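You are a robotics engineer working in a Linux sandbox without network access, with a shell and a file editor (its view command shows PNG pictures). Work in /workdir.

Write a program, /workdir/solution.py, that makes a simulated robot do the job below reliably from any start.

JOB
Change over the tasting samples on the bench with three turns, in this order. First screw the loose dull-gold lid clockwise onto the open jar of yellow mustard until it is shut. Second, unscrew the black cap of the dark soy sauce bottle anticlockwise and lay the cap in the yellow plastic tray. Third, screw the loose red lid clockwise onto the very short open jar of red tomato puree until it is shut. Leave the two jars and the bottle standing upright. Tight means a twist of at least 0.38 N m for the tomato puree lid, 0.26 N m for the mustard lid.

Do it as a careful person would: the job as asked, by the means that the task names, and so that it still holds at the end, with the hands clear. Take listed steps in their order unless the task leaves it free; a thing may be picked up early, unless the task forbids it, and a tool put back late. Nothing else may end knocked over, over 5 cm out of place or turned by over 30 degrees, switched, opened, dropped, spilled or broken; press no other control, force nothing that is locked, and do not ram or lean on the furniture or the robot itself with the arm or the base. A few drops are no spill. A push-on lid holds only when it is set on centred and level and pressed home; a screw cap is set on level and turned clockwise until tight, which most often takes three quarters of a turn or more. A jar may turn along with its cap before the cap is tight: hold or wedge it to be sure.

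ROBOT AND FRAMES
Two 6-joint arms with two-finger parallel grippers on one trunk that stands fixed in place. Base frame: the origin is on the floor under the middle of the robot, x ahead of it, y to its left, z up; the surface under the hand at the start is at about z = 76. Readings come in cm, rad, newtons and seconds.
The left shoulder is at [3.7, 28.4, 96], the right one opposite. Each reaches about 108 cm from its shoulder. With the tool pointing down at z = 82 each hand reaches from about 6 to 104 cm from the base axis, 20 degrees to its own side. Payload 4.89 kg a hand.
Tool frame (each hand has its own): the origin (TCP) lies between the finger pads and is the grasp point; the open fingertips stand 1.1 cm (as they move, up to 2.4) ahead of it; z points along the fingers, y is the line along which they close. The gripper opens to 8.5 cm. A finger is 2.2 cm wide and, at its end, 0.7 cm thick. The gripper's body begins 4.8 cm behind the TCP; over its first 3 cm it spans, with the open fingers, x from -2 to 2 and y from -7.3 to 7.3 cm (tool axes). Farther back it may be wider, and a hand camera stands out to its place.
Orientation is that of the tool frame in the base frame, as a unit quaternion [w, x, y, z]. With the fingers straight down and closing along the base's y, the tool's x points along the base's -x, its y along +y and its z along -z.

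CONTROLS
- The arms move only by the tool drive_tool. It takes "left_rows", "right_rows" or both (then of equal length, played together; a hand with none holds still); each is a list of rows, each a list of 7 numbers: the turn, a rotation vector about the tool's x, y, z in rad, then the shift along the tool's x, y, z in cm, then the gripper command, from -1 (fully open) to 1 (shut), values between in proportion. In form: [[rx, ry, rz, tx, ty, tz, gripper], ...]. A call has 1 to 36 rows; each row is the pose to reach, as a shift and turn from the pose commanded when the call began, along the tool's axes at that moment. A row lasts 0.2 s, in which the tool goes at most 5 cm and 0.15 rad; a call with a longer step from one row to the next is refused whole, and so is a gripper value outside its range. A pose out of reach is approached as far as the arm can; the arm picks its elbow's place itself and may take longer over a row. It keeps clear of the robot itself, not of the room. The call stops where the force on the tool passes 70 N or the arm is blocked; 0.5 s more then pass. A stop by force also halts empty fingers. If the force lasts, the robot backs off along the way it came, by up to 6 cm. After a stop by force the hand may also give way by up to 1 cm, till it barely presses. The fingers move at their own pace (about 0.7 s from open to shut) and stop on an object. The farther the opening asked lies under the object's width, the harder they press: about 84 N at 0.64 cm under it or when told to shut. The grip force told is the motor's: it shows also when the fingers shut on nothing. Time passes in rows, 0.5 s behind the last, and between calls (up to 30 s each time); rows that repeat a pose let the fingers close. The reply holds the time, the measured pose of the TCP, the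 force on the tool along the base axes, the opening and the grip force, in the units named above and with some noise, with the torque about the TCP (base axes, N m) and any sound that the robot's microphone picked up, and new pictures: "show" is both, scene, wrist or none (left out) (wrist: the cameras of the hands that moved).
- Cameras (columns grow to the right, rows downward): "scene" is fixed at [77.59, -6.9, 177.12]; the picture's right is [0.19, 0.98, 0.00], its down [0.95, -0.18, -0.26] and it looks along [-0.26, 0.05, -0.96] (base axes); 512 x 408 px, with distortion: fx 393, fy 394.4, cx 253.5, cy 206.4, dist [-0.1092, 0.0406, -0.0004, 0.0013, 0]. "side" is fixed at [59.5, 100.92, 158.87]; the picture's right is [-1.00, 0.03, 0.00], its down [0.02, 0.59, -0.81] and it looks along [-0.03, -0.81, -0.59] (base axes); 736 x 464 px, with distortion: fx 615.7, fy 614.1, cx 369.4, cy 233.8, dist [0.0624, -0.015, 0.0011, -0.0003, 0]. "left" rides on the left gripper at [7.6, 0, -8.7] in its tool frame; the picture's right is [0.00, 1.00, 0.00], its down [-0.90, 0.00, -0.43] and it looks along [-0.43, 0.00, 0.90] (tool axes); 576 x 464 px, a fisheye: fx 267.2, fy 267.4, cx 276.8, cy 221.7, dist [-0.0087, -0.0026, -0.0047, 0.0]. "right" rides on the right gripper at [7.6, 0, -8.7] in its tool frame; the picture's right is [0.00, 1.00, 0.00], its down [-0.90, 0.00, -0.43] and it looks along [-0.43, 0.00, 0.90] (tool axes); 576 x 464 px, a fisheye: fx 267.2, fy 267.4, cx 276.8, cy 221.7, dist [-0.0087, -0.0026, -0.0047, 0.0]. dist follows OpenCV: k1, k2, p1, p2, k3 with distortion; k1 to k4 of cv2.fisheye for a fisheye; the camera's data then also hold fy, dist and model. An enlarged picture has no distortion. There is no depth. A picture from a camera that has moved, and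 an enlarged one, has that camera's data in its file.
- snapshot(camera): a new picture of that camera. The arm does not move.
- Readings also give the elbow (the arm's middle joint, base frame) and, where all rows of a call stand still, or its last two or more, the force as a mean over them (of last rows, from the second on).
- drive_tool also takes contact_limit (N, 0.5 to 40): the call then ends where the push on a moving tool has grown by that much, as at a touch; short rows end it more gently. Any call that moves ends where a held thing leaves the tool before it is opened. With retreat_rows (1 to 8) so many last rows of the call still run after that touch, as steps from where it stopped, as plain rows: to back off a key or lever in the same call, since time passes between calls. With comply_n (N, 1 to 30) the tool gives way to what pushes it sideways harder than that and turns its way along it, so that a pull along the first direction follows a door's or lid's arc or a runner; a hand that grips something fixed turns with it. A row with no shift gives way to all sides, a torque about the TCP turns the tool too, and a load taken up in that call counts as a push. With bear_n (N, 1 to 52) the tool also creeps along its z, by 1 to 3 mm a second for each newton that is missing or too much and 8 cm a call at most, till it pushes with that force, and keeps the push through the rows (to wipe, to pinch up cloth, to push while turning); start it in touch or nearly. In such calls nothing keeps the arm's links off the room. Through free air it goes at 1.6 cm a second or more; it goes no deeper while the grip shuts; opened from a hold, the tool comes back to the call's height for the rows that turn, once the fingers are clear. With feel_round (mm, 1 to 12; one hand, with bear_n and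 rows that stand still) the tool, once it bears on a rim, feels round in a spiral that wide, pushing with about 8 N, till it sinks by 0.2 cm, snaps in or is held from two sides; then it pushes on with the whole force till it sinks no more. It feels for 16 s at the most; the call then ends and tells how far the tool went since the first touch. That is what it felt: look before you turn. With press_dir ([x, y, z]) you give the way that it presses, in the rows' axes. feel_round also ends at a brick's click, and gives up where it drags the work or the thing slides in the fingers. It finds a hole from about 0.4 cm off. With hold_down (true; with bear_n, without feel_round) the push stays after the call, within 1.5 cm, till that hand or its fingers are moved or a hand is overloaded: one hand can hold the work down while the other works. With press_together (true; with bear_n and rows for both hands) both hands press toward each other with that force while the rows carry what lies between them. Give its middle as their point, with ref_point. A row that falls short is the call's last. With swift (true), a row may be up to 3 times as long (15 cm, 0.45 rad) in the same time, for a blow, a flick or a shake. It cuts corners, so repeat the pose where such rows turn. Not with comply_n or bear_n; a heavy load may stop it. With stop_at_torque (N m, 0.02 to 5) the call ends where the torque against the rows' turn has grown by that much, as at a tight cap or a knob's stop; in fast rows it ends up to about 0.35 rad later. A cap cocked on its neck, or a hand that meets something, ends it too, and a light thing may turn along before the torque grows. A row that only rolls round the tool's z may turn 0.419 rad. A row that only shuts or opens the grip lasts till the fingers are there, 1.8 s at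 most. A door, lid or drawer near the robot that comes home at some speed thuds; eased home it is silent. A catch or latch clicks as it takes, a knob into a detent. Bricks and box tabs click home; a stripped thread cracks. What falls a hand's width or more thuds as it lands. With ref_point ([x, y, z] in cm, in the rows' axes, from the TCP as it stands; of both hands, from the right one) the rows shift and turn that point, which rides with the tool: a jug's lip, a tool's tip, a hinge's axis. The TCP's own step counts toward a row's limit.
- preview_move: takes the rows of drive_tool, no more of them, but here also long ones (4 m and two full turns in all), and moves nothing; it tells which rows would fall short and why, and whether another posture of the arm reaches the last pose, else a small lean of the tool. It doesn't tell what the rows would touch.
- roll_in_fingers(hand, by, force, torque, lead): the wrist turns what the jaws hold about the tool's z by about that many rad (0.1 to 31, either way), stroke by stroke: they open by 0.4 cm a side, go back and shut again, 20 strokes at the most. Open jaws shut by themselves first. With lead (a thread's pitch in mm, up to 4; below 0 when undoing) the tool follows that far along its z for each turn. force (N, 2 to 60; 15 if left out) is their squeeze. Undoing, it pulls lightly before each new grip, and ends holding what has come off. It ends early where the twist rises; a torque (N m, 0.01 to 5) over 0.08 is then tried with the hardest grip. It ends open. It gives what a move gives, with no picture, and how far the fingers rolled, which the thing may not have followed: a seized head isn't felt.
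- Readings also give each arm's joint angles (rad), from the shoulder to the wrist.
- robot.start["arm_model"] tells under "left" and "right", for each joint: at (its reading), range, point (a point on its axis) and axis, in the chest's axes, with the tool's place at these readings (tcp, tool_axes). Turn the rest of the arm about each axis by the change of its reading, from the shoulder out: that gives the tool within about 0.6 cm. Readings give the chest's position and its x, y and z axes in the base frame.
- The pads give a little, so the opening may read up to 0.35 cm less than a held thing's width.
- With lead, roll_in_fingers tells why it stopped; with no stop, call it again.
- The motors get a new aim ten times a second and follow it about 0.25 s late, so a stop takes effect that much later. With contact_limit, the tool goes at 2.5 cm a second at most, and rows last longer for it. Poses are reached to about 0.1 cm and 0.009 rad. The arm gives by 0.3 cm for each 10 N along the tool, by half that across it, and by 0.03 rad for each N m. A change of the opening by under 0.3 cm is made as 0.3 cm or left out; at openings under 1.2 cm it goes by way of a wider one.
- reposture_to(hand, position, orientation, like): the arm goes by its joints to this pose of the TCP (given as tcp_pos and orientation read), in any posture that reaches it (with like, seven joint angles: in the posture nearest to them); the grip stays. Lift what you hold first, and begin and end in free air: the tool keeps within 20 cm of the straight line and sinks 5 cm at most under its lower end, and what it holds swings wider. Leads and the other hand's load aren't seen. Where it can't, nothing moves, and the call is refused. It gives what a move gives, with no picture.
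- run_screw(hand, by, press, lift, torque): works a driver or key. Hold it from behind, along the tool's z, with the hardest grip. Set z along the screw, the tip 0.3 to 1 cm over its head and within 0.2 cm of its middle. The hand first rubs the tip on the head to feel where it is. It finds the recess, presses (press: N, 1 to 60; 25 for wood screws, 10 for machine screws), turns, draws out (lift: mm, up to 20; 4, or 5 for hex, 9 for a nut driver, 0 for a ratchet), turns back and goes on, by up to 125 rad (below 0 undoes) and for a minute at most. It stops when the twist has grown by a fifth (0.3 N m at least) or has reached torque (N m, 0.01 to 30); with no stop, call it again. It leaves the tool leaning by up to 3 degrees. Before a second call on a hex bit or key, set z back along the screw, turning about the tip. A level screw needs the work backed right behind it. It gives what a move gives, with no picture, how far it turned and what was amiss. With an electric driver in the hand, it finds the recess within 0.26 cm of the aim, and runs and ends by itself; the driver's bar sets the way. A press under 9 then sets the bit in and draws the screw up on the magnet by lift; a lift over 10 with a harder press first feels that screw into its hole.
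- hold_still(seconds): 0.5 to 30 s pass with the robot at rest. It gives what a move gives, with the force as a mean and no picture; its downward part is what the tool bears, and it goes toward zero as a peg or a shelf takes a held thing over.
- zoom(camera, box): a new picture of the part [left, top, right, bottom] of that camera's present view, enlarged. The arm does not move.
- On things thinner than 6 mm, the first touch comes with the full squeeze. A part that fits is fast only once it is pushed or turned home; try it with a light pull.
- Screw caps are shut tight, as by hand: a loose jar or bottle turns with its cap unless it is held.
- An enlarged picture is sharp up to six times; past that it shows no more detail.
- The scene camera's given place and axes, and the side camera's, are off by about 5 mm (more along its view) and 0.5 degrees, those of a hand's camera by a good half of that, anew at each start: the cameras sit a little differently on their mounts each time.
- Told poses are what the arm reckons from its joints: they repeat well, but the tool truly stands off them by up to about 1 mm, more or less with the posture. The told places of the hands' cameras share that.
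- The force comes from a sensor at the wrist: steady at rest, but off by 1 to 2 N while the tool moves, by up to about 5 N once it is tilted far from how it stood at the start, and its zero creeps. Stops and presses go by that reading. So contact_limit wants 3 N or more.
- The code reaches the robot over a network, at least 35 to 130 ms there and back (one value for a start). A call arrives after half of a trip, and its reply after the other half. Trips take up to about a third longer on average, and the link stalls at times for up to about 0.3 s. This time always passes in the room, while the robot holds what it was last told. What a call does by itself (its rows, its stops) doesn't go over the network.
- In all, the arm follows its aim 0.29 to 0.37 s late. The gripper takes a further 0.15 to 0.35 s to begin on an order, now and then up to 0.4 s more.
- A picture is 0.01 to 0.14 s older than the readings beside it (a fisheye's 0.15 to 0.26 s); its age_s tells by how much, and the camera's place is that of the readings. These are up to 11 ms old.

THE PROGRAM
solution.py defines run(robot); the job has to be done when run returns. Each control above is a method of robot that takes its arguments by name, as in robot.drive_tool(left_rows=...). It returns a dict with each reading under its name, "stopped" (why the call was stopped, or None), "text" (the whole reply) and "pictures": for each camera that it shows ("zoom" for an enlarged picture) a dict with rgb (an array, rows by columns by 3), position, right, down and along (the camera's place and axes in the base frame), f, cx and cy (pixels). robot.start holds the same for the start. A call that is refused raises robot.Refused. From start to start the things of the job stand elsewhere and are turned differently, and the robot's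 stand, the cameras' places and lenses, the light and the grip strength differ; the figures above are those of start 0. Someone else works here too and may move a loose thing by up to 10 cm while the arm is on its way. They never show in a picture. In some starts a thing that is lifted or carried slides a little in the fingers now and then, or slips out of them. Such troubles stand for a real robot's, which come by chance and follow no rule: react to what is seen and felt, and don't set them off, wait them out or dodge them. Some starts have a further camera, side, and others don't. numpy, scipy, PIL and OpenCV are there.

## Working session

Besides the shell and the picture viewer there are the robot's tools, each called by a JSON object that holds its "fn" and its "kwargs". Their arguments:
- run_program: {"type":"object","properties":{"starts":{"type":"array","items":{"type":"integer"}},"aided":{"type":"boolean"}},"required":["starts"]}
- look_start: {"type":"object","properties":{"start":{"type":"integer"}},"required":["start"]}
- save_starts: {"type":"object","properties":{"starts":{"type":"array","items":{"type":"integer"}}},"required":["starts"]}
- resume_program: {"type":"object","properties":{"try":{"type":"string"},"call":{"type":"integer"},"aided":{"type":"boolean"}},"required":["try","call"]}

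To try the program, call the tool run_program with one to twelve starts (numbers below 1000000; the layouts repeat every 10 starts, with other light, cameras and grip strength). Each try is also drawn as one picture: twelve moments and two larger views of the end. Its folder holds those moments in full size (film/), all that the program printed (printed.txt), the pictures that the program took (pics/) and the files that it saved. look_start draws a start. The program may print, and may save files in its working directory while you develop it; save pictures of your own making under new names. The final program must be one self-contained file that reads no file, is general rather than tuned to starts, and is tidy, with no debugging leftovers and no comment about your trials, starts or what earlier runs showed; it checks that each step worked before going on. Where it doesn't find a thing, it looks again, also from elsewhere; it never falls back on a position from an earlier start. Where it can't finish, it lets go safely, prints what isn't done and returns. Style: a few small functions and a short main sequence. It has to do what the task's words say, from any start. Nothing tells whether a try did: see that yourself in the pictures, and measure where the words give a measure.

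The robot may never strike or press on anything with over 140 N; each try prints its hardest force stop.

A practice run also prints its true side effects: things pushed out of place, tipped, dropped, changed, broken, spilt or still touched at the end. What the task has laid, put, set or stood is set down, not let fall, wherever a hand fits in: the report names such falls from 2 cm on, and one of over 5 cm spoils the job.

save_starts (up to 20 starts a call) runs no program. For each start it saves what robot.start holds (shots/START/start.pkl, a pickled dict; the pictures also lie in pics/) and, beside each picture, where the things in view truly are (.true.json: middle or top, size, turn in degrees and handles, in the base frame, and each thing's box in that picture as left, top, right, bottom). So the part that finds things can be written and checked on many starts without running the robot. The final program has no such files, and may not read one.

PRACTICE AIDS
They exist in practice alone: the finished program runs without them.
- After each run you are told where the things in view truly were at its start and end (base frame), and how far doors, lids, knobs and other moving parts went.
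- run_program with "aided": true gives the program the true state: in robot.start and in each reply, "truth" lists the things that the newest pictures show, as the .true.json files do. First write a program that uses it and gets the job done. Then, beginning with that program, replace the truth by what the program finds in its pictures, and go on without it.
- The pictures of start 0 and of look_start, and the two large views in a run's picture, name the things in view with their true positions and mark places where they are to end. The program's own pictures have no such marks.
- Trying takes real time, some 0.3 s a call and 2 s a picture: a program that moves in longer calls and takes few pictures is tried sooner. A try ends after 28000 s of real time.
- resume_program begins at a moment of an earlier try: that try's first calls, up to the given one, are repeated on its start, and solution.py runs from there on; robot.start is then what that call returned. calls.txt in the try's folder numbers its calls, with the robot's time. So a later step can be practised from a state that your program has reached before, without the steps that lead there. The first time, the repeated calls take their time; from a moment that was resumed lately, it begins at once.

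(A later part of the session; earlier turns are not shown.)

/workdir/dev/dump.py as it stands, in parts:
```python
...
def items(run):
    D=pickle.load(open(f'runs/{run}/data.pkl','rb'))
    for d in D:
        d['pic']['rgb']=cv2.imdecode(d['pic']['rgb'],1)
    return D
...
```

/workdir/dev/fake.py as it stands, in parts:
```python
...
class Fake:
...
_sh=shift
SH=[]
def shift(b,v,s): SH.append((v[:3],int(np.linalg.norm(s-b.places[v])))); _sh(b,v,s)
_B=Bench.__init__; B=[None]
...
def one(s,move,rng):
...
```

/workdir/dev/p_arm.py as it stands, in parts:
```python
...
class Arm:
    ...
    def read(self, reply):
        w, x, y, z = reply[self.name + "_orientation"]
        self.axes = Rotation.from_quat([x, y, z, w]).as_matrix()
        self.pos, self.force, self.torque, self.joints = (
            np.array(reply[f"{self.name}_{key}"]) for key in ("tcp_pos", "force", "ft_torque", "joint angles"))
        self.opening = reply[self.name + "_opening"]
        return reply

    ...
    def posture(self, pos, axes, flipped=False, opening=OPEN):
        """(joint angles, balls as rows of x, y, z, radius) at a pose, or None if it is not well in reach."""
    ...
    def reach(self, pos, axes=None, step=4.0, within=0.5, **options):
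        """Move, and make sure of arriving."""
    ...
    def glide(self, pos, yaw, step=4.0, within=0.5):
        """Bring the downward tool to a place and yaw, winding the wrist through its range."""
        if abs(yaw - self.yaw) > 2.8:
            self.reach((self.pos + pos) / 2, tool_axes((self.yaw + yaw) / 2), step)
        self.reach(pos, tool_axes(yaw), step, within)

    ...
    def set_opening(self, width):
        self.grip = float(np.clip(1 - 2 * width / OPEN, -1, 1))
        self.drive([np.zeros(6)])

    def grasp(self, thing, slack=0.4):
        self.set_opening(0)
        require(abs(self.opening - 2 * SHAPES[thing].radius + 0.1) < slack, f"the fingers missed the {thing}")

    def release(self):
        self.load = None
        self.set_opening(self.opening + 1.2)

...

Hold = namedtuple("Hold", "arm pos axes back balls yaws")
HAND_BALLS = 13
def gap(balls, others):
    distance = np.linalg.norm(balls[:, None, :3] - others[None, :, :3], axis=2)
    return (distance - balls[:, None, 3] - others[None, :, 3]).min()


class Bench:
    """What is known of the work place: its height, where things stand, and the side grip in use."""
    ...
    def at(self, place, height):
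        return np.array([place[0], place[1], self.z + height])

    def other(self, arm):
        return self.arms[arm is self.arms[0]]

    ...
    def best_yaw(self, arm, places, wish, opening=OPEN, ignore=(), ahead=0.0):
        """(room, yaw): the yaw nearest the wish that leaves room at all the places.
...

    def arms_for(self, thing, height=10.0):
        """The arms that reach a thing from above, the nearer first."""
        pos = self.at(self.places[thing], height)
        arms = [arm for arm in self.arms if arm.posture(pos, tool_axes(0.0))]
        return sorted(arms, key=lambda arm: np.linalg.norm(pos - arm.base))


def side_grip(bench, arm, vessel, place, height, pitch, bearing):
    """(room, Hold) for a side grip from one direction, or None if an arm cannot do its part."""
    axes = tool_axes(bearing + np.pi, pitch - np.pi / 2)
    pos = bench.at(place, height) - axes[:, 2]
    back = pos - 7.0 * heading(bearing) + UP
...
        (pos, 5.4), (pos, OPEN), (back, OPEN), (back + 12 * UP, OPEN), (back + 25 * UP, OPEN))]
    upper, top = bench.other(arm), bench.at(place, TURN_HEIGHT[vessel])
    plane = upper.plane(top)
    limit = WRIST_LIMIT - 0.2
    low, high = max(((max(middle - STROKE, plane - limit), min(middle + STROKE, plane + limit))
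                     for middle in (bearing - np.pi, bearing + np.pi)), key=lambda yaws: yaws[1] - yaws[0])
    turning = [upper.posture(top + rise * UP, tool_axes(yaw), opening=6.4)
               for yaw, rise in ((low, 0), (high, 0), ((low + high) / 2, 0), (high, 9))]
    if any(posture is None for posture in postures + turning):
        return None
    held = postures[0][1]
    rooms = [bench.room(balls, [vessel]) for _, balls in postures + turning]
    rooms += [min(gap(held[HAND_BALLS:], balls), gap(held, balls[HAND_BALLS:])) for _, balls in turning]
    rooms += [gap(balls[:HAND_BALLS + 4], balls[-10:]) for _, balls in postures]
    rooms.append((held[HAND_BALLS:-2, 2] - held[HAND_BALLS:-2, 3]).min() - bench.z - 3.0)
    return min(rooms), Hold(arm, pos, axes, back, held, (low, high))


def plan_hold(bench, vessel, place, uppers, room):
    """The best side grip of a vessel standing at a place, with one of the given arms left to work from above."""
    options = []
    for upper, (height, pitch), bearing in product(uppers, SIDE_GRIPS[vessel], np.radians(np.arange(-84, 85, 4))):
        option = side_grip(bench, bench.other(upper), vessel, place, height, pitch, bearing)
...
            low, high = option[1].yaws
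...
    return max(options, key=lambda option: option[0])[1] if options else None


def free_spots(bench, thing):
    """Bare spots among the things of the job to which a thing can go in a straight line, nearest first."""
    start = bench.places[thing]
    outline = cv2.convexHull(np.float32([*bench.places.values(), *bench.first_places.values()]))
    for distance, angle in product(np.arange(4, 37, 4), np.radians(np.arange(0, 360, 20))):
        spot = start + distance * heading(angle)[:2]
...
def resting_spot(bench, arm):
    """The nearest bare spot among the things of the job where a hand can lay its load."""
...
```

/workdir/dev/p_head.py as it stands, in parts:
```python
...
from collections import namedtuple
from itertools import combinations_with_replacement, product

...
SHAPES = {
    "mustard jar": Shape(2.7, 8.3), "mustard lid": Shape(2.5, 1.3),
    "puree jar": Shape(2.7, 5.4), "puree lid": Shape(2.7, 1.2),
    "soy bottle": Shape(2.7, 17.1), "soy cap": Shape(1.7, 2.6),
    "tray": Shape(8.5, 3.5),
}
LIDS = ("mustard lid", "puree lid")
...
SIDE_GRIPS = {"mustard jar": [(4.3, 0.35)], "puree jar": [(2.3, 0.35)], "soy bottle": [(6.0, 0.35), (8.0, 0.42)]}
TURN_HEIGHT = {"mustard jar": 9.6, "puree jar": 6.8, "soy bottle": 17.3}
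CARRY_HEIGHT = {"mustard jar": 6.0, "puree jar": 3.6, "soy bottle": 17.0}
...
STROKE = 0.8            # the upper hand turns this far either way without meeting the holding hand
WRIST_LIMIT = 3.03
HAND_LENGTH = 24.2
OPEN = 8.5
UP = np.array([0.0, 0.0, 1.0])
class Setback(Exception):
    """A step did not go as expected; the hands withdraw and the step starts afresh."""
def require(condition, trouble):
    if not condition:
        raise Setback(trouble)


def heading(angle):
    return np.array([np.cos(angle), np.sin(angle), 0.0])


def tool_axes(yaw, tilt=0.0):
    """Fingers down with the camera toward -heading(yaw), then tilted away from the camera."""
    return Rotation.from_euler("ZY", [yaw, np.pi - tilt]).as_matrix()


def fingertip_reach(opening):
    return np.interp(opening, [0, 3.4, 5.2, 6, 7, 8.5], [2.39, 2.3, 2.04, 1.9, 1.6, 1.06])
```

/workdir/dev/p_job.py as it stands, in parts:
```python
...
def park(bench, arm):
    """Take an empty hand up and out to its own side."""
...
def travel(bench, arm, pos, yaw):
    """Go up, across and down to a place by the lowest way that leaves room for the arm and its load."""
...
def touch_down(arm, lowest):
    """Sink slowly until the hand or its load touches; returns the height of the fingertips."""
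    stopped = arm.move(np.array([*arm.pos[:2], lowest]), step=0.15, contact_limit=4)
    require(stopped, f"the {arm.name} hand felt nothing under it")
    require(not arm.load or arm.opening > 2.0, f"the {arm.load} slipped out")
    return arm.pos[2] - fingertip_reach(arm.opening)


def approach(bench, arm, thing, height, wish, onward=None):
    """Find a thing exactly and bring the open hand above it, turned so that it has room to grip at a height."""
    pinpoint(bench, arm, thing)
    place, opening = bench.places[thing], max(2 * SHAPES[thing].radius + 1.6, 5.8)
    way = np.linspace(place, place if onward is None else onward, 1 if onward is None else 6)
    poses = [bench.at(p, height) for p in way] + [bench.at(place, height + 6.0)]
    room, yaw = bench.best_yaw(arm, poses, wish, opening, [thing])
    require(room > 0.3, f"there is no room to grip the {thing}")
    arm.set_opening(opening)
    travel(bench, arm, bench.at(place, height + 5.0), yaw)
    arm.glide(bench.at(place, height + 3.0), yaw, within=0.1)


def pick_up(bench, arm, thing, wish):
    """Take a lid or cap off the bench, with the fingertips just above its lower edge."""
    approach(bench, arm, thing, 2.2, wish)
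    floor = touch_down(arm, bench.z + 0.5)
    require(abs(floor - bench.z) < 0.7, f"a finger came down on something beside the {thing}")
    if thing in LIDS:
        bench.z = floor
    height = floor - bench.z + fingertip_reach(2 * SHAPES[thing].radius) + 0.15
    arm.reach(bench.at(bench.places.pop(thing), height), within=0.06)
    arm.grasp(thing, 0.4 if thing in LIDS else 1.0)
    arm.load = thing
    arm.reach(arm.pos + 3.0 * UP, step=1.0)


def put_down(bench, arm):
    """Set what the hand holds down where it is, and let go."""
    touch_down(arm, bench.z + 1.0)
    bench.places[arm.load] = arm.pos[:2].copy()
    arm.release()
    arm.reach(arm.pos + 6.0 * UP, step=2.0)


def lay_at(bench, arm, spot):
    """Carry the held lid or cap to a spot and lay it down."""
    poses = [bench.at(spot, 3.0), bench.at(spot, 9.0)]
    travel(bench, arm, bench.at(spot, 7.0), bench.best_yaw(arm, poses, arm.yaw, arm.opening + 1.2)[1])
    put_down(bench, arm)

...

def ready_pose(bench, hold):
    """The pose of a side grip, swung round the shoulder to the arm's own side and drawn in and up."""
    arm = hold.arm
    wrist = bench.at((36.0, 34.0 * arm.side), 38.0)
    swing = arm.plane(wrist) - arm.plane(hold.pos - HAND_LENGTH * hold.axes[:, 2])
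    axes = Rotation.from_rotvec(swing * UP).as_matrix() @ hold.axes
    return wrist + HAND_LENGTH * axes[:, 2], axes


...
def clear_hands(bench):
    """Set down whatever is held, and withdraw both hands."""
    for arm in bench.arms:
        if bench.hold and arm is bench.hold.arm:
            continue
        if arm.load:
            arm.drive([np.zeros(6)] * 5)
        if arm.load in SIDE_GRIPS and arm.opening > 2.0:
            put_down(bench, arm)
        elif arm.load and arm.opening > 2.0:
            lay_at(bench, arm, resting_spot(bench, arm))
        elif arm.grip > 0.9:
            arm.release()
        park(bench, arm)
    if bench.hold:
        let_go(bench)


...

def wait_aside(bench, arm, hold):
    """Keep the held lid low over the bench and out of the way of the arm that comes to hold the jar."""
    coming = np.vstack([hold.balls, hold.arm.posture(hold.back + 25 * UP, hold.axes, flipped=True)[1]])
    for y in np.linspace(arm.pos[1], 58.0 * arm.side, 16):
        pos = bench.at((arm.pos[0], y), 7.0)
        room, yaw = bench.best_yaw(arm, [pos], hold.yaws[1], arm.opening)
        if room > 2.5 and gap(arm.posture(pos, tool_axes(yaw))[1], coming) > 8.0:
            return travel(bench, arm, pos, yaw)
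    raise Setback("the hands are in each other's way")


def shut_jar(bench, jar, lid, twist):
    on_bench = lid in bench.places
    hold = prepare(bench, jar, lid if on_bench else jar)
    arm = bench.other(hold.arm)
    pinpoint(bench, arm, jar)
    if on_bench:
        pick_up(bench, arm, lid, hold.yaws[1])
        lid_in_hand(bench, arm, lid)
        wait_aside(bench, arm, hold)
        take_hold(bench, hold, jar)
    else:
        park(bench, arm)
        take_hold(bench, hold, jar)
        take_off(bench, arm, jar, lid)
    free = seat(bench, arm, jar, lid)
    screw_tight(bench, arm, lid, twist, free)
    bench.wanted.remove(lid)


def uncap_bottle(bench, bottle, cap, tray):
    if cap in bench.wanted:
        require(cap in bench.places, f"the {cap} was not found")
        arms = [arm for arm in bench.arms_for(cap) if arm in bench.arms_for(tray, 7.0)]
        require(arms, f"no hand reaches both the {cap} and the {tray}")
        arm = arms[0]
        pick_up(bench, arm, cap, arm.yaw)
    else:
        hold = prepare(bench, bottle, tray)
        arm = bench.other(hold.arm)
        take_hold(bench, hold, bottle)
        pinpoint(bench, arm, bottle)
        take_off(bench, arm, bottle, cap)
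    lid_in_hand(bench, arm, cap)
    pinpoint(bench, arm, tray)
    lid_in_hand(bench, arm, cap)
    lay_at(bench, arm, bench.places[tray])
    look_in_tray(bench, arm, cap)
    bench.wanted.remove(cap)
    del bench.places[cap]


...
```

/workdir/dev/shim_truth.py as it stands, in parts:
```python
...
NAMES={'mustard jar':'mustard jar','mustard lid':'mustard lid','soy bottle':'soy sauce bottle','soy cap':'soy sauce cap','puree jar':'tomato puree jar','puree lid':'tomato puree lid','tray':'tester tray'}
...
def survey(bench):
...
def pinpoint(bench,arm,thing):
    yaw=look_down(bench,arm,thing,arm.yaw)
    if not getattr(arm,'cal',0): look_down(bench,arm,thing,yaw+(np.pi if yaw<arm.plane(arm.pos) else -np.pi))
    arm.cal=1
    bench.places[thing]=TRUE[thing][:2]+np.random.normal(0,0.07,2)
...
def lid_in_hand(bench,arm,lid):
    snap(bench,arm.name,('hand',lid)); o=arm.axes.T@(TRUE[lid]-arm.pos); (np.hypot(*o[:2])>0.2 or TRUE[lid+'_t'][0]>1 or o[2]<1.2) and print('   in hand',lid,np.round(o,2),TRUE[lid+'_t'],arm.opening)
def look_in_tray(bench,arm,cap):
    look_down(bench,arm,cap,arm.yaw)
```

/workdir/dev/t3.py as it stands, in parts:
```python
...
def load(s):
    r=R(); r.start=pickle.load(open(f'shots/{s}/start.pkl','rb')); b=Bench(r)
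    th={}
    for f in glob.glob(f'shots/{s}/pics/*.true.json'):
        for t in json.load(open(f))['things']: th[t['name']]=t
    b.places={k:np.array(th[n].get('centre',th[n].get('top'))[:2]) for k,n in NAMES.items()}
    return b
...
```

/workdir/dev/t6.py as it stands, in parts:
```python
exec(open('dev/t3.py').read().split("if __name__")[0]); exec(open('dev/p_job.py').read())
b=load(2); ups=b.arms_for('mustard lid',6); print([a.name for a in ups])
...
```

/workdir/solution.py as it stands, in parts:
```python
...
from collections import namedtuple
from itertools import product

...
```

```bash
cd /workdir && python3 - <<'EOF'
p='dev/p_arm.py'; s=open(p).read()
a=s.index("def side_grip(")
s=s[:a]+'''def side_grip(bench, arm, vessel, place, height, pitch, bearing):
    """(room, Hold) for a side grip from one direction, or None if an arm cannot do its part."""
    axes = tool_axes(bearing + np.pi, pitch - np.pi / 2)
    pos = bench.at(place, height) - axes[:, 2]
    back = pos - 7.0 * heading(bearing) + UP
    postures = [arm.posture(p, axes, True, opening) for p, opening in (
        (pos, 5.4), (pos, OPEN), (back, OPEN), (back + 12 * UP, OPEN), (back + 25 * UP, OPEN))]
    upper, top = bench.other(arm), bench.at(place, TURN_HEIGHT[vessel])
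    plane, limit = upper.plane(top), WRIST_LIMIT - 0.2
    low, high = max(((max(middle - STROKE, plane - limit), min(middle + STROKE, plane + limit))
                     for middle in (bearing - np.pi, bearing + np.pi)), key=lambda yaws: yaws[1] - yaws[0])
    turning = [upper.posture(top + rise * UP, tool_axes(yaw), opening=6.4)
               for yaw, rise in ((low, 0), (high, 0), ((low + high) / 2, 0), (high, 9))]
    if any(posture is None for posture in postures + turning):
        return None
    held = postures[0][1]
    rooms = [bench.room(balls, [vessel]) for _, balls in postures + turning]
    rooms += [min(gap(held[HAND_BALLS:], balls), gap(held, balls[HAND_BALLS:])) for _, balls in turning]
    rooms += [gap(balls[:HAND_BALLS + 4], balls[-10:]) for _, balls in postures]
    rooms.append((held[HAND_BALLS:-2, 2] - held[HAND_BALLS:-2, 3]).min() - bench.z - 3.0)
    return min(rooms), Hold(arm, pos, axes, back, held, np.vstack([balls for _, balls in postures]), (low, high))


def waiting_place(bench, hold, start):
    """(position, yaw) low over the bench where the upper hand keeps out of the holding arm's way, or None."""
    arm = bench.other(hold.arm)
    for y in np.linspace(start[1], 58.0 * arm.side, 16):
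        pos = bench.at((start[0], y), 7.0)
        room, yaw = bench.best_yaw(arm, [pos], hold.yaws[1], 5.4)
        if room > 2.5 and gap(arm.posture(pos, tool_axes(yaw))[1], hold.swept) > 5.0:
            return pos, yaw
    return None


def plan_hold(bench, vessel, place, errand, room):
    """The best side grip of a vessel at a place, such that the other hand can also get at its errand."""
    options = []
    for upper, (height, pitch), bearing in product(
            bench.arms_for(errand), SIDE_GRIPS[vessel], np.radians(np.arange(-84, 85, 4))):
        option = side_grip(bench, bench.other(upper), vessel, place, height, pitch, bearing)
        if option and option[0] > room:
            low, high = option[1].yaws
            options.append((min(option[0], 5.0) + 2 * (high - low) - abs(bearing), option[1]))
    for _, hold in sorted(options, key=lambda option: -option[0]):
        if errand not in LIDS or waiting_place(bench, hold, bench.places[errand]):
            return hold
    return None


def plan_grip(bench, thing, height, onward, arms, wish):
    """(arm, yaw) that leave room to grip a thing from above and go on with it to a spot, or None."""
    place = bench.places[thing]
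    poses = [bench.at(p, height) for p in np.linspace(place, onward, 6)]
    poses += [bench.at(p, height + 6.0) for p in (place, onward)]
    for arm in arms:
        room, yaw = bench.best_yaw(arm, poses, wish, grip_opening(thing), [thing])
        if room > 0.5:
            return arm, yaw
    return None


def free_spots(bench, start):
    """Spots round a place that were seen to be bare bench, among or near the things of the job, nearest first."""
    outline = cv2.convexHull(np.float32(list(bench.first_places.values())))
    for distance, angle in product(np.arange(4, 41, 4), np.radians(np.arange(0, 360, 20))):
        spot = start + distance * heading(angle)[:2]
        depth = cv2.pointPolygonTest(outline, tuple(map(float, spot)), True)
        if depth > -1.0 or (depth > -8.0 and bench.is_bare(spot)):
            yield spot
'''
s=s.replace('"arm pos axes back balls yaws"','"arm pos axes back balls swept yaws"')
a=s.index("    def arms_for("); b=s.index("def side_grip(")
s=s[:a]+'''    def arms_for(self, thing):
        """The arms that reach a thing from above, the nearer first; for the tray, they may lean to get there."""
        pos = self.at(self.places[thing], 7.0)
        arms = [arm for arm in self.arms if arm.posture(pos, tool_axes(arm.plane(pos), LEAN * (thing == "tray")))]
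        return sorted(arms, key=lambda arm: np.linalg.norm(pos - arm.base))

    def way_room(self, thing, start, end, ignore=()):
        """The room that a thing has on a straight way over the bench."""
        way = np.array([[*self.at(p, 0.0), SHAPES[thing].radius] for p in np.linspace(start, end, 20)])
        return self.room(way, [thing, *ignore])


'''+s[b:]
open(p,'w').write(s)

p='dev/p_head.py'; s=open(p).read()
s=s.replace("from itertools import combinations_with_replacement, product","from itertools import product")
s=s.replace("WRIST_LIMIT = 3.03\n","LEAN = 0.45             # of the tool, to reach a tray that stands far off\nWRIST_LIMIT = 3.03\n")
s=s.replace('''def fingertip_reach(''','''def grip_opening(thing):
    return max(2 * SHAPES[thing].radius + 1.6, 5.8)


def fingertip_reach(''')
open(p,'w').write(s)

p='dev/p_job.py'; s=open(p).read()
a=s.index("def approach("); b=s.index("def ready_pose(")
s=s[:a]+'''def approach(bench, arm, thing, height, wish, onward=None):
    """Find a thing exactly and bring the open hand above it, turned so that it has room to grip at a height."""
    pinpoint(bench, arm, thing)
    place = bench.places[thing]
    grip = plan_grip(bench, thing, height, place if onward is None else onward, [arm], wish)
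    require(grip, f"there is no room to grip the {thing}")
    arm.set_opening(grip_opening(thing))
    travel(bench, arm, bench.at(place, height + 5.0), grip[1])
    arm.glide(bench.at(place, height + 3.0), grip[1], within=0.1)


def pick_up(bench, arm, thing, wish):
    """Take a lid or cap off the bench, with the fingertips just above its lower edge."""
    approach(bench, arm, thing, 2.2, wish)
    floor = touch_down(arm, bench.z + 0.5)
    require(abs(floor - bench.z) < 0.7, f"a finger came down on something beside the {thing}")
    if thing in LIDS:
        bench.z = floor
    height = floor - bench.z + fingertip_reach(2 * SHAPES[thing].radius) + 0.15
    arm.reach(bench.at(bench.places.pop(thing), height), within=0.06)
    arm.grasp(thing, 0.4 if thing in LIDS else 1.0)
    arm.load = thing
    arm.reach(arm.pos + 3.0 * UP, step=1.0)


def put_down(bench, arm):
    """Set what the hand holds down where it is, and let go."""
    floor = touch_down(arm, bench.z + 1.0)
    require(arm.load in SIDE_GRIPS or floor < bench.z + 2.8, f"something is in the way under the {arm.load}")
    bench.places[arm.load] = arm.pos[:2].copy()
    arm.release()
    arm.reach(arm.pos + 6.0 * UP, step=2.0)


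def lay_at(bench, arm, spot):
    """Carry the held lid or cap to a spot and lay it down, leaning the hand if the spot is far off."""
    above = bench.at(spot, 8.0)
    room, yaw = bench.best_yaw(arm, [above, above - 5.0 * UP], arm.yaw, arm.opening + 1.2, ["tray"])
    if room > 0.5:
        travel(bench, arm, above, yaw)
    else:
        yaw = arm.plane(above)
        travel(bench, arm, above - 12.0 * heading(yaw) + 5.0 * UP, yaw)
        arm.reach(above, tool_axes(yaw, LEAN), step=2.0)
    put_down(bench, arm)


def lay_aside(bench, arm):
    for spot in free_spots(bench, arm.pos[:2]):
        poses = [bench.at(spot, 3.0), bench.at(spot, 9.0)]
        if bench.way_room(arm.load, spot, spot) > 3.0 and bench.best_yaw(arm, poses, arm.yaw)[0] > 1.5:
            return lay_at(bench, arm, spot)
    raise Setback(f"there is no room to lay the {arm.load} down")


def shift(bench, arm, vessel, spot):
    """Move a vessel to another spot, barely lifted."""
    height = CARRY_HEIGHT[vessel]
    approach(bench, arm, vessel, height, arm.yaw, spot)
    start = bench.places.pop(vessel)
    arm.reach(bench.at(start, height), step=0.6, contact_limit=5)
    arm.grasp("soy cap" if vessel == "soy bottle" else vessel, 0.7)
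    arm.load = vessel
    lift = 0.6 if bench.way_room(vessel, start, spot) > 0.8 else 2.0
    arm.reach(bench.at(start, height + lift), step=0.5)
    arm.reach(bench.at(spot, height + lift), step=1.5)
    put_down(bench, arm)
    park(bench, arm)


def prepare(bench, vessel, errand):
    """Plan the side grip, first moving the vessel to a roomier spot if it needs one."""
    place = bench.places[vessel]
    hold = plan_hold(bench, vessel, place, errand, 2.0)
    if hold:
        return hold
    for spot in free_spots(bench, place):
        if bench.way_room(vessel, spot, spot) > 4.0 and bench.way_room(vessel, place, spot, LIDS) > 0.5:
            grip = plan_grip(bench, vessel, CARRY_HEIGHT[vessel], spot, bench.arms_for(vessel), 0.0)
            hold = grip and plan_hold(bench, vessel, spot, errand, 2.6)
            if hold:
                shift(bench, grip[0], vessel, spot)
                return hold
    raise Setback(f"no way was found to hold the {vessel}")


'''+s[b:]
s=s.replace("lay_at(bench, arm, resting_spot(bench, arm))","lay_aside(bench, arm)")
a=s.index("def wait_aside("); b=s.index("def shut_jar(")
s=s[:a]+s[b:]
s=s.replace('''        wait_aside(bench, arm, hold)
''','''        waiting = waiting_place(bench, hold, arm.pos)
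        require(waiting, "the hands are in each other's way")
        travel(bench, arm, *waiting)
''')
s=s.replace("bench.arms_for(tray, 7.0)","bench.arms_for(tray)")
s=s.replace('''    lid_in_hand(bench, arm, cap)
    pinpoint(bench, arm, tray)
    lid_in_hand(bench, arm, cap)
    lay_at(bench, arm, bench.places[tray])
    look_in_tray(bench, arm, cap)
    bench.wanted.remove(cap)
    del bench.places[cap]
''','''    lid_in_hand(bench, arm, cap)
    lay_at(bench, arm, bench.places[tray])
''')
open(p,'w').write(s)
p='dev/shim_truth.py'; s=open(p).read()
s+='''Bench.is_bare=lambda b,spot: -7<spot[0]-b.first_places['mustard lid'][0]<9
'''
open(p,'w').write(s)
EOF
timeout 560 python3 dev/fake.py 100
```

```text
0  [] [] 0 [] 1
1  [] [] 11 [('things', 'right', [71.0, 21.0, 86.0]), ('things', 'right', [73.0, 22.0, 85.0])] 1
2  [] [] 0 [] 1
3  [] [] 0 [] 1
4  [] [] 9 [('arms', 'right', [82.0, 14.0, 84.0]), ('arms', 'right', [82.0, 14.0, 81.0])] 1
5  [] [] 0 [] 1Traceback (most recent call last):
  File "/workdir/dev/fake.py", line 70, in <module>
    np.random.seed(i); bad+=one(i%10,i>=10,np.random.default_rng(i))
                            ~~~^^^^^^^^^^^^^^^^^^^^^^^^^^^^^^^^^^^^^
  File "/workdir/dev/fake.py", line 62, in one
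    try: run(Fake(st))
         ~~~^^^^^^^^^^
  File "<string>", line 349, in run
  File "<string>", line 336, in persist
  File "<string>", line 293, in shut_jar
  File "<string>", line 132, in prepare
TypeError: shift() takes 3 positional arguments but 4 were given
```

```bash
cd /workdir && python3 - <<'EOF'
p='dev/p_arm.py'; s=open(p).read()
s=s.replace('''        """The arms that reach a thing from above, the nearer first; for the tray, they may lean to get there."""
        pos = self.at(self.places[thing], 7.0)
        arms = [arm for arm in self.arms if arm.posture(pos, tool_axes(arm.plane(pos), LEAN * (thing == "tray")))]
        return sorted(arms, key=lambda arm: np.linalg.norm(pos - arm.base))
''','''        """The nearer arm, and the farther one too if it reaches a thing well from above."""
        pos = self.at(self.places[thing], 10.0)
        near, far = sorted(self.arms, key=lambda arm: np.linalg.norm(pos - arm.base))
        return [near, far] if far.posture(pos, tool_axes(0.0)) else [near]
''')
open(p,'w').write(s)
p='dev/fake.py'; s=open(p).read()
s=s.replace("def shift(b,v,s): SH.append((v[:3],int(np.linalg.norm(s-b.places[v])))); _sh(b,v,s)","def shift(b,a,v,s): SH.append((v[:3],int(np.linalg.norm(s-b.places[v])))); _sh(b,a,v,s)")
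open(p,'w').write(s)
EOF
timeout 560 python3 dev/fake.py 150
```

```text
0  [] [] 0 [] 1
1  [] [] 0 [] 1
2  [] [] 0 [] 1
3  [] [] 0 [] 1
4  [] [] 0 [] 1
5  [] [] 0 [] 1
6  [('soy', 4), ('pur', 20)] [] 0 [] 2
7  [] [] 0 [] 1
8  [('mus', 4)] ['Setback: no way was found to hold the mustard jar'] 0 [] 1
9  [('pur', 20)] [] 0 [] 2
1 mustard jar [54.3 11.1] [('mus', 7)] ['Setback: no way was found to hold the mustard jar'] 0 [] 8
8 puree lid [ 73.6 -34.8] [] ['Setback: no way was found to hold the mustard jar', 'Not done: shut the mustard', 'Not done: lay the soy cap in the tray', 'Not done: shut the tomato puree'] 0 [] 1
5 mustard jar [62.1 10.8] [('mus', 7)] ['Setback: no way was found to hold the mustard jar', 'Setback: there is no room to grip the mustard jar', 'Not done: shut the mustard', 'Not done: lay the soy cap in the tray', 'Not done: shut the tomato puree'] 0 [] 8
8 mustard lid [63.5 28.2] [('mus', 4)] ['Setback: no way was found to hold the mustard jar'] 1 [('unreach', 'left', [59.0, -43.0, 79.0], True)] 1
7 mustard jar [91.7  6.3] [] ['Setback: no way was found to hold the mustard jar', 'Not done: shut the mustard', 'Not done: lay the soy cap in the tray', 'Not done: shut the tomato puree'] 0 [] 7
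0 soy bottle [55.6 -8.3] [] ['Setback: no way was found to hold the puree jar', 'Not done: shut the tomato puree'] 0 [] 9
6 puree jar [ 74.2 -34.2] [('soy', 4)] [] 1 [('unreach', 'left', [73.0, -34.0, 79.0], True)] 1
8 puree lid [ 70.4 -34.7] [('mus', 4)] ['Setback: no way was found to hold the mustard jar'] 0 [] 1
9 soy bottle [76.  12.4] [('mus', 3), ('pur', 20)] ['Setback: no way was found to hold the mustard jar'] 0 [] 6
8 soy bottle [ 67.9 -11.9] [] ['Setback: no way was found to hold the mustard jar', 'Not done: shut the mustard', 'Not done: lay the soy cap in the tray', 'Not done: shut the tomato puree'] 0 [] 1
8 puree jar [ 63.4 -45.1] [('mus', 4), ('pur', 20)] ['Setback: no way was found to hold the mustard jar'] 0 [] 3
8 puree jar [ 64.6 -42.1] [('mus', 4), ('pur', 40)] ['Setback: no way was found to hold the mustard jar'] 0 [] 3
8 puree lid [ 60.7 -32.6] [('mus', 4)] ['Setback: no way was found to hold the mustard jar', 'Setback: no way was found to hold the puree jar', 'Not done: shut the tomato puree'] 0 [] 7
8 puree lid [ 70.2 -39.2] [] ['Setback: no way was found to hold the mustard jar', 'Not done: shut the mustard', 'Not done: lay the soy cap in the tray', 'Not done: shut the tomato puree'] 0 [] 1
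9 puree jar [ 57.9 -49.1] [('pur', 4)] ["Setback: the hands are in each other's way"] 0 [] 2
0 puree lid [ 52.1 -36.7] [('pur', 20)] ['Setback: there is no room to grip the puree lid'] 0 [] 4
7 mustard jar [93.5  6.4] [] ['Setback: no way was found to hold the mustard jar', 'Not done: shut the mustard', 'Not done: lay the soy cap in the tray', 'Not done: shut the tomato puree'] 0 [] 6
bad 17 of 150
```

```bash
cd /workdir && python3 - <<'EOF'
p='dev/p_job.py'; s=open(p).read()
s=s.replace('''    for spot in free_spots(bench, place):
        if bench.way_room(vessel, spot, spot) > 4.0 and bench.way_room(vessel, place, spot, LIDS) > 0.5:
''','''    least = min(bench.way_room(vessel, place, place, LIDS), 1.0) - 0.05
    for spot in free_spots(bench, place):
        if bench.way_room(vessel, spot, spot) > 4.0 and bench.way_room(vessel, place, spot, LIDS) > least:
''')
open(p,'w').write(s)
EOF
cat > dev/t7.py <<'EOF'
import sys; sys.argv=['',0]
exec(open('dev/fake.py').read().split("if __name__")[0])
def dbg(s,ch,vessel,errand):
    st=pickle.load(open(f'shots/{s}/start.pkl','rb')); th={}
    for f in glob.glob(f'shots/{s}/pics/*.true.json'):
        for t in json.load(open(f))['things']: th[t['name']]=t
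    b=Bench(Fake(st)); b.places={k:np.array(th[n].get('centre',th[n].get('top')))[:2] for k,n in NAMES.items() if k!='soy cap'}
    b.places.update({k:np.array(v) for k,v in ch.items()}); b.first_places=dict(b.places); b.places.pop('mustard lid')
    place=b.places[vessel]; print([a.name for a in b.arms_for(errand)],[a.name for a in b.arms_for(vessel)])
    least = min(b.way_room(vessel, place, place, LIDS), 1.0) - 0.05
    for spot in free_spots(b,place):
        if b.way_room(vessel,spot,spot)>4 and b.way_room(vessel,place,spot,LIDS)>least:
            g=plan_grip(b, vessel, CARRY_HEIGHT[vessel], spot, b.arms_for(vessel), 0.0)
            print(np.round(spot).astype(int),int(bool(g)),int(bool(plan_hold(b,vessel,spot,errand,2.6))),int(bool(plan_hold(b,vessel,spot,errand,1.5))),end='; ')
    print()
dbg(0,{'soy bottle':(55.6,-8.3)},'puree jar','puree lid')
dbg(8,{'puree lid':(60.7,-32.6)},'puree jar','puree lid')
EOF
python3 dev/t7.py
```

```text
['right', 'left'] ['right', 'left']
[ 61 -16] 1 0 0; [ 62 -17] 1 0 0; [ 64 -17] 1 0 1; [ 58 -18] 1 0 0; [ 60 -20] 1 0 0; [ 63 -21] 1 0 1; [ 49 -19] 0 0 1; 
['right'] ['right']
[ 63 -44] 1 0 0; [ 63 -42] 1 0 0; [ 59 -48] 1 0 0; [ 60 -48] 1 0 0; [ 61 -47] 1 0 0; [ 62 -46] 1 0 0; [ 63 -45] 1 0 0; [ 67 -44] 1 0 0; [ 67 -41] 1 0 0; [ 61 -52] 1 0 0; [ 65 -49] 1 0 0; [ 67 -46] 1 0 0; [ 71 -33] 1 0 0; [ 69 -26] 1 0 0; [ 71 -23] 1 0 0; [ 73 -19] 1 0 1; 
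```

```bash
cd /workdir && python3 - <<'EOF'
p='dev/p_job.py'; s=open(p).read()
a=s.index("def prepare("); b=s.index("def ready_pose(")
s=s[:a]+'''def prepare(bench, vessel, errand):
    """Plan the side grip, first moving the vessel to a roomier spot if it needs one."""
    place = bench.places[vessel]
    least = min(bench.way_room(vessel, place, place, LIDS), 1.0) - 0.05
    for room in (2.0, 0.8):
        hold = plan_hold(bench, vessel, place, errand, room)
        if hold:
            return hold
        for spot in free_spots(bench, place):
            if bench.way_room(vessel, spot, spot) > 2 * room and bench.way_room(vessel, place, spot, LIDS) > least:
                grip = plan_grip(bench, vessel, CARRY_HEIGHT[vessel], spot, bench.arms_for(vessel), 0.0)
                hold = grip and plan_hold(bench, vessel, spot, errand, room + 0.5)
                if hold:
                    shift(bench, grip[0], vessel, spot)
                    return hold
    raise Setback(f"no way was found to hold the {vessel}")


'''+s[b:]
open(p,'w').write(s)
EOF
timeout 560 python3 dev/fake.py 150; cat dev/p_head.py dev/p_arm.py dev/shim_truth.py dev/p_job.py > solution.py
```

```text
0  [] [] 0 [] 1
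1  [] [] 0 [] 1
2  [] [] 0 [] 1
3  [] [] 0 [] 1
4  [] [] 0 [] 1
5  [] [] 0 [] 1
6  [('soy', 4), ('pur', 16)] [] 0 [] 2
7  [] [] 0 [] 1
8  [('mus', 8)] [] 0 [] 1
9  [('pur', 20)] [] 0 [] 2
5 mustard jar [62.1 10.8] [('mus', 7)] ['Setback: no way was found to hold the mustard jar', 'Setback: there is no room to grip the mustard jar', 'Not done: shut the mustard', 'Not done: lay the soy cap in the tray', 'Not done: shut the tomato puree'] 0 [] 16
7 mustard jar [91.7  6.3] [] ['Setback: no way was found to hold the mustard jar', 'Not done: shut the mustard', 'Not done: lay the soy cap in the tray', 'Not done: shut the tomato puree'] 0 [] 13
6 puree jar [ 74.2 -34.2] [('soy', 4)] [] 1 [('unreach', 'left', [73.0, -34.0, 79.0], True)] 1
9 soy bottle [76.  12.4] [('mus', 3), ('pur', 20)] ['Setback: no way was found to hold the mustard jar'] 0 [] 7
0 puree lid [ 52.1 -36.7] [('pur', 20)] ['Setback: there is no room to grip the puree lid'] 0 [] 3
7 mustard jar [93.5  6.4] [] ['Setback: no way was found to hold the mustard jar', 'Not done: shut the mustard', 'Not done: lay the soy cap in the tray', 'Not done: shut the tomato puree'] 0 [] 12
bad 5 of 150
```

{"fn": "run_program", "kwargs": {"starts": [25,22,27,28], "aided": true}}

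```text
start 25: the program ran to its end; ended at 530 s after 279 calls; force stops 0; side effects: none; picture: runs/016_start25/film.png
truly, at the start (base frame, cm): mustard jar middle [71.7, 11.5, 80.1], turned -41.0 degrees; soy sauce bottle middle [62.3, 4.1, 84.4], turned 65.0 degrees; tester tray top [72.8, 32.8, 76.4], turned -80.0 degrees; tomato puree jar middle [54.2, -14.7, 78.7], turned -29.0 degrees; soy sauce cap middle [62.3, 4.1, 91.8], turned 65.0 degrees; mustard lid middle [55.0, 25.0, 76.6], turned -90.0 degrees; tomato puree lid middle [55.0, -29.0, 76.6], turned -90.0 degrees; tray for opened packs middle [72.8, 32.8, 77.7], turned -80.0 degrees
truly, at the end (base frame, cm): mustard jar middle [70.2, 15.2, 80.1], turned -51.0 degrees; soy sauce bottle middle [62.3, 4.1, 84.4], turned 64.0 degrees; tester tray top [72.8, 32.8, 76.4], turned -80.0 degrees; tomato puree jar middle [54.2, -14.7, 78.7], turned -29.0 degrees
truly, parts that move: power switch slides from 0 (shut) to 10 (open) mm: 10 at the start, 10 to 10 on the way, 10 at the end; clear key slides from 0 (shut) to 3 (open) mm: -0 at the start, -0 to -0 on the way, -0 at the end; relish carton front flap turns from 0 (shut) to 150 (open) degrees: -0 at the start, -0 to -0 on the way, -0 at the end; print key slides from 0 (shut) to 3 (open) mm: -0 at the start, -0 to -0 on the way, -0 at the end; label printer hood turns from 0 (shut) to 100 (open) degrees: -0 at the start, -0 to -0 on the way, -0 at the end; left stock cupboard door turns from 0 (shut) to 108 (open) degrees: 0 at the start, 0 to 0 on the way, 0 at the end
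   [truth] moved mustard jar [71.7 11.5 80.1] [70.1 15.1 80.1] pin
   feel z 85.81 Fz 7.6 the right tool went since the first touch: [0.22, 0.39, 0.02
   top 0.65 z 85.96 Fz 0.3 
   screw 4.60 0.42 z 85.70 Fz 7.5 
   top 0.07 z 93.38 Fz 1.0 
   off after 2 z 98.08 Fz -0.4 
   [truth] moved soy cap [62.3  4.1 96.5] [72.9 33.1 77.7] survey
   feel z 83.00 Fz 13.2 the left tool went since the first touch: [-0.04, 0.01, -0.0
   top 0.66 z 83.11 Fz 0.1 
   screw 4.60 0.59 z 82.89 Fz 7.0

start 22: the program ran to its end; ended at 493 s after 262 calls; force stops 0; side effects: none; picture: runs/016_start22/film.png
truly, at the start (base frame, cm): mustard jar middle [70.1, 22.3, 80.1], turned -28.0 degrees; soy sauce bottle middle [69.9, -6.0, 84.4], turned 142.0 degrees; tester tray top [85.2, 28.4, 76.4], turned -137.0 degrees; tomato puree jar middle [59.7, -21.0, 78.7], turned -154.0 degrees; soy sauce cap middle [69.9, -6.0, 91.8], turned 142.0 degrees; tomato puree lid middle [60.0, -29.0, 76.6], turned -90.0 degrees; mustard lid middle [60.0, 25.0, 76.6], turned -90.0 degrees; mint dip lid middle [83.7, 54.2, 85.8], turned -58.0 degrees; red chilli sauce cap middle [93.5, 54.5, 95.2], turned -84.0 degrees; tasting dish middle [82.0, -20.0, 77.5], turned -90.0 degrees; tray for opened packs middle [85.2, 28.4, 77.7], turned -137.0 degrees
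truly, at the end (base frame, cm): mustard jar middle [70.1, 22.2, 80.1], turned -29.0 degrees; soy sauce bottle middle [70.1, -6.2, 84.4], turned 141.0 degrees; tester tray top [85.2, 28.4, 76.4], turned -137.0 degrees; tomato puree jar middle [59.8, -21.0, 78.7], turned -154.0 degrees
truly, parts that move: power switch slides from 0 (shut) to 10 (open) mm: 10 at the start, 10 to 10 on the way, 10 at the end; print key slides from 0 (shut) to 3 (open) mm: -0 at the start, -0 to -0 on the way, -0 at the end; clear key slides from 0 (shut) to 3 (open) mm: -0 at the start, -0 to -0 on the way, -0 at the end; check scale tare button slides from 0 (shut) to 2 (open) mm: -0 at the start, -0 to -0 on the way, -0 at the end; relish carton front flap turns from 0 (shut) to 150 (open) degrees: -0 at the start, -0 to -0 on the way, -0 at the end
   feel z 85.91 Fz 8.4 the left tool went since the first touch: [-0.4, 0.08, 0.01]
   top 0.73 z 85.92 Fz 0.1 
   screw 4.65 0.46 z 85.73 Fz 7.2 
   top 0.11 z 93.45 Fz 0.8 
   off after 3 z 98.12 Fz -0.3 
   [truth] moved soy cap [70.  -6.2 96.5] [84.8 28.3 77.7] survey
   feel z 83.05 Fz 0.8 the right tool went since the first touch: [-0.16, 0.03, -0.
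   top 0.63 z 83.03 Fz -0.9 
   screw 4.60 0.62 z 82.72 Fz 5.7

start 27: the program ran to its end; ended at 504 s after 262 calls; force stops 0; side effects: none; picture: runs/016_start27/film.png
truly, at the start (base frame, cm): mustard jar middle [88.1, 12.0, 80.1], turned 12.0 degrees; soy sauce bottle middle [57.9, 4.4, 84.4], turned -69.0 degrees; tester tray top [89.3, 28.8, 76.4], turned 54.0 degrees; tomato puree jar middle [59.1, -17.5, 78.7], turned -130.0 degrees; soy sauce cap middle [57.9, 4.4, 91.8], turned -69.0 degrees; mustard lid middle [65.0, 20.0, 76.6], turned -90.0 degrees; tomato puree lid middle [65.0, -34.0, 76.6], turned -90.0 degrees
truly, at the end (base frame, cm): mustard jar middle [88.0, 12.0, 80.1], turned 11.0 degrees; soy sauce bottle middle [57.8, 4.4, 84.4], turned -66.0 degrees; tester tray top [89.3, 28.8, 76.4], turned 54.0 degrees; tomato puree jar middle [59.1, -17.5, 78.7], turned -130.0 degrees
truly, parts that move: print key slides from 0 (shut) to 3 (open) mm: -0 at the start, -0 to -0 on the way, -0 at the end; power switch slides from 0 (shut) to 10 (open) mm: 10 at the start, 10 to 10 on the way, 10 at the end; clear key slides from 0 (shut) to 3 (open) mm: -0 at the start, -0 to -0 on the way, -0 at the end; label printer hood turns from 0 (shut) to 100 (open) degrees: -0 at the start, -0 to -0 on the way, -0 at the end; left stock cupboard door turns from 0 (shut) to 108 (open) degrees: 0 at the start, 0 to 0 on the way, 0 at the end; top drawer slides from 0 (shut) to 645 (open) mm: 0 at the start, 0 to 0 on the way, 0 at the end
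   feel z 85.90 Fz 8.3 the left tool went since the first touch: [0.03, -0.02, 0.0]
   top 0.66 z 85.96 Fz 0.3 
   screw 4.60 0.43 z 85.75 Fz 7.4 
   top 0.11 z 93.46 Fz 0.5 
   off after 2 z 98.14 Fz -0.4 
   [truth] moved soy cap [57.9  4.4 96.4] [89.3 28.4 77.7] survey
   feel z 83.03 Fz 8.2 the right tool went since the first touch: [0.11, 0.46, 0.01
   top 0.68 z 83.06 Fz 0.4 
   screw 4.60 0.61 z 82.91 Fz 6.1

start 28: the program ran to its end; ended at 544 s after 287 calls; force stops 0; side effects: none; picture: runs/016_start28/film.png
truly, at the start (base frame, cm): mustard jar middle [83.0, 27.9, 80.1], turned -89.0 degrees; soy sauce bottle middle [60.8, -12.8, 84.4], turned 61.0 degrees; tester tray top [94.4, 28.0, 76.4], turned -171.0 degrees; tomato puree jar middle [59.2, -43.7, 78.7], turned 168.0 degrees; soy sauce cap middle [60.8, -12.8, 91.8], turned 61.0 degrees; tomato puree lid middle [65.0, -34.0, 76.6], turned -90.0 degrees; mustard lid middle [65.0, 20.0, 76.6], turned -90.0 degrees
truly, at the end (base frame, cm): mustard jar middle [79.0, 26.5, 80.1], turned -86.0 degrees; soy sauce bottle middle [60.6, -12.4, 84.4], turned 64.0 degrees; tester tray top [94.4, 28.0, 76.4], turned -171.0 degrees; tomato puree jar middle [59.3, -43.6, 78.7], turned 169.0 degrees; tomato puree lid middle [59.3, -43.6, 81.2], turned 18.0 degrees
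truly, parts that move: power switch slides from 0 (shut) to 10 (open) mm: 10 at the start, 10 to 10 on the way, 10 at the end; print key slides from 0 (shut) to 3 (open) mm: -0 at the start, -0 to -0 on the way, -0 at the end; clear key slides from 0 (shut) to 3 (open) mm: -0 at the start, -0 to -0 on the way, -0 at the end; left stock cupboard door turns from 0 (shut) to 108 (open) degrees: 0 at the start, 0 to 0 on the way, 0 at the end; right stock cupboard door turns from 0 (shut) to 108 (open) degrees: 0 at the start, 0 to 0 on the way, 0 at the end
   [truth] moved mustard jar [83.  27.9 80.1] [79.  26.5 80.1] pin
   in hand mustard lid [-0.04  0.06  1.8 ] (3, -82.0) 4.91
   feel z 86.11 Fz 7.8 the left tool went since the first touch: [0.01, -0.18, -0.0
   top 0.71 z 85.95 Fz 0.3 
   screw 4.70 0.44 z 85.74 Fz 5.8 
   top 0.09 z 93.46 Fz 3.1 
   off after 3 z 98.21 Fz -0.5 
   [truth] moved soy cap [ 60.7 -12.5  96.6] [94.4 27.8 77.7] survey
   feel z 82.95 Fz -0.4 the right tool went since the first touch: [0.08, -0.04, -0.
   top 0.63 z 83.10 Fz -0.3 
   screw 4.60 0.60 z 82.93 Fz 7.9
```

```bash
cd /workdir && cat > dev/e9.py <<'EOF'
def run(robot):
    bench=Bench(robot); survey(bench)
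    for arm in bench.arms:
        for thing in ("mustard lid","mustard jar","soy bottle","puree jar","puree lid"):
            if bench.arms_for(thing)[0] is arm:
                arm.cal=0
                try: pinpoint(bench,arm,thing)
                except Setback as e: print(thing,e)
        park(bench,arm)
EOF
cat dev/p_head.py dev/p_arm.py dev/shim_truth.py dev/p_job.py dev/e9.py > solution.py
```

```text
(no output)
```

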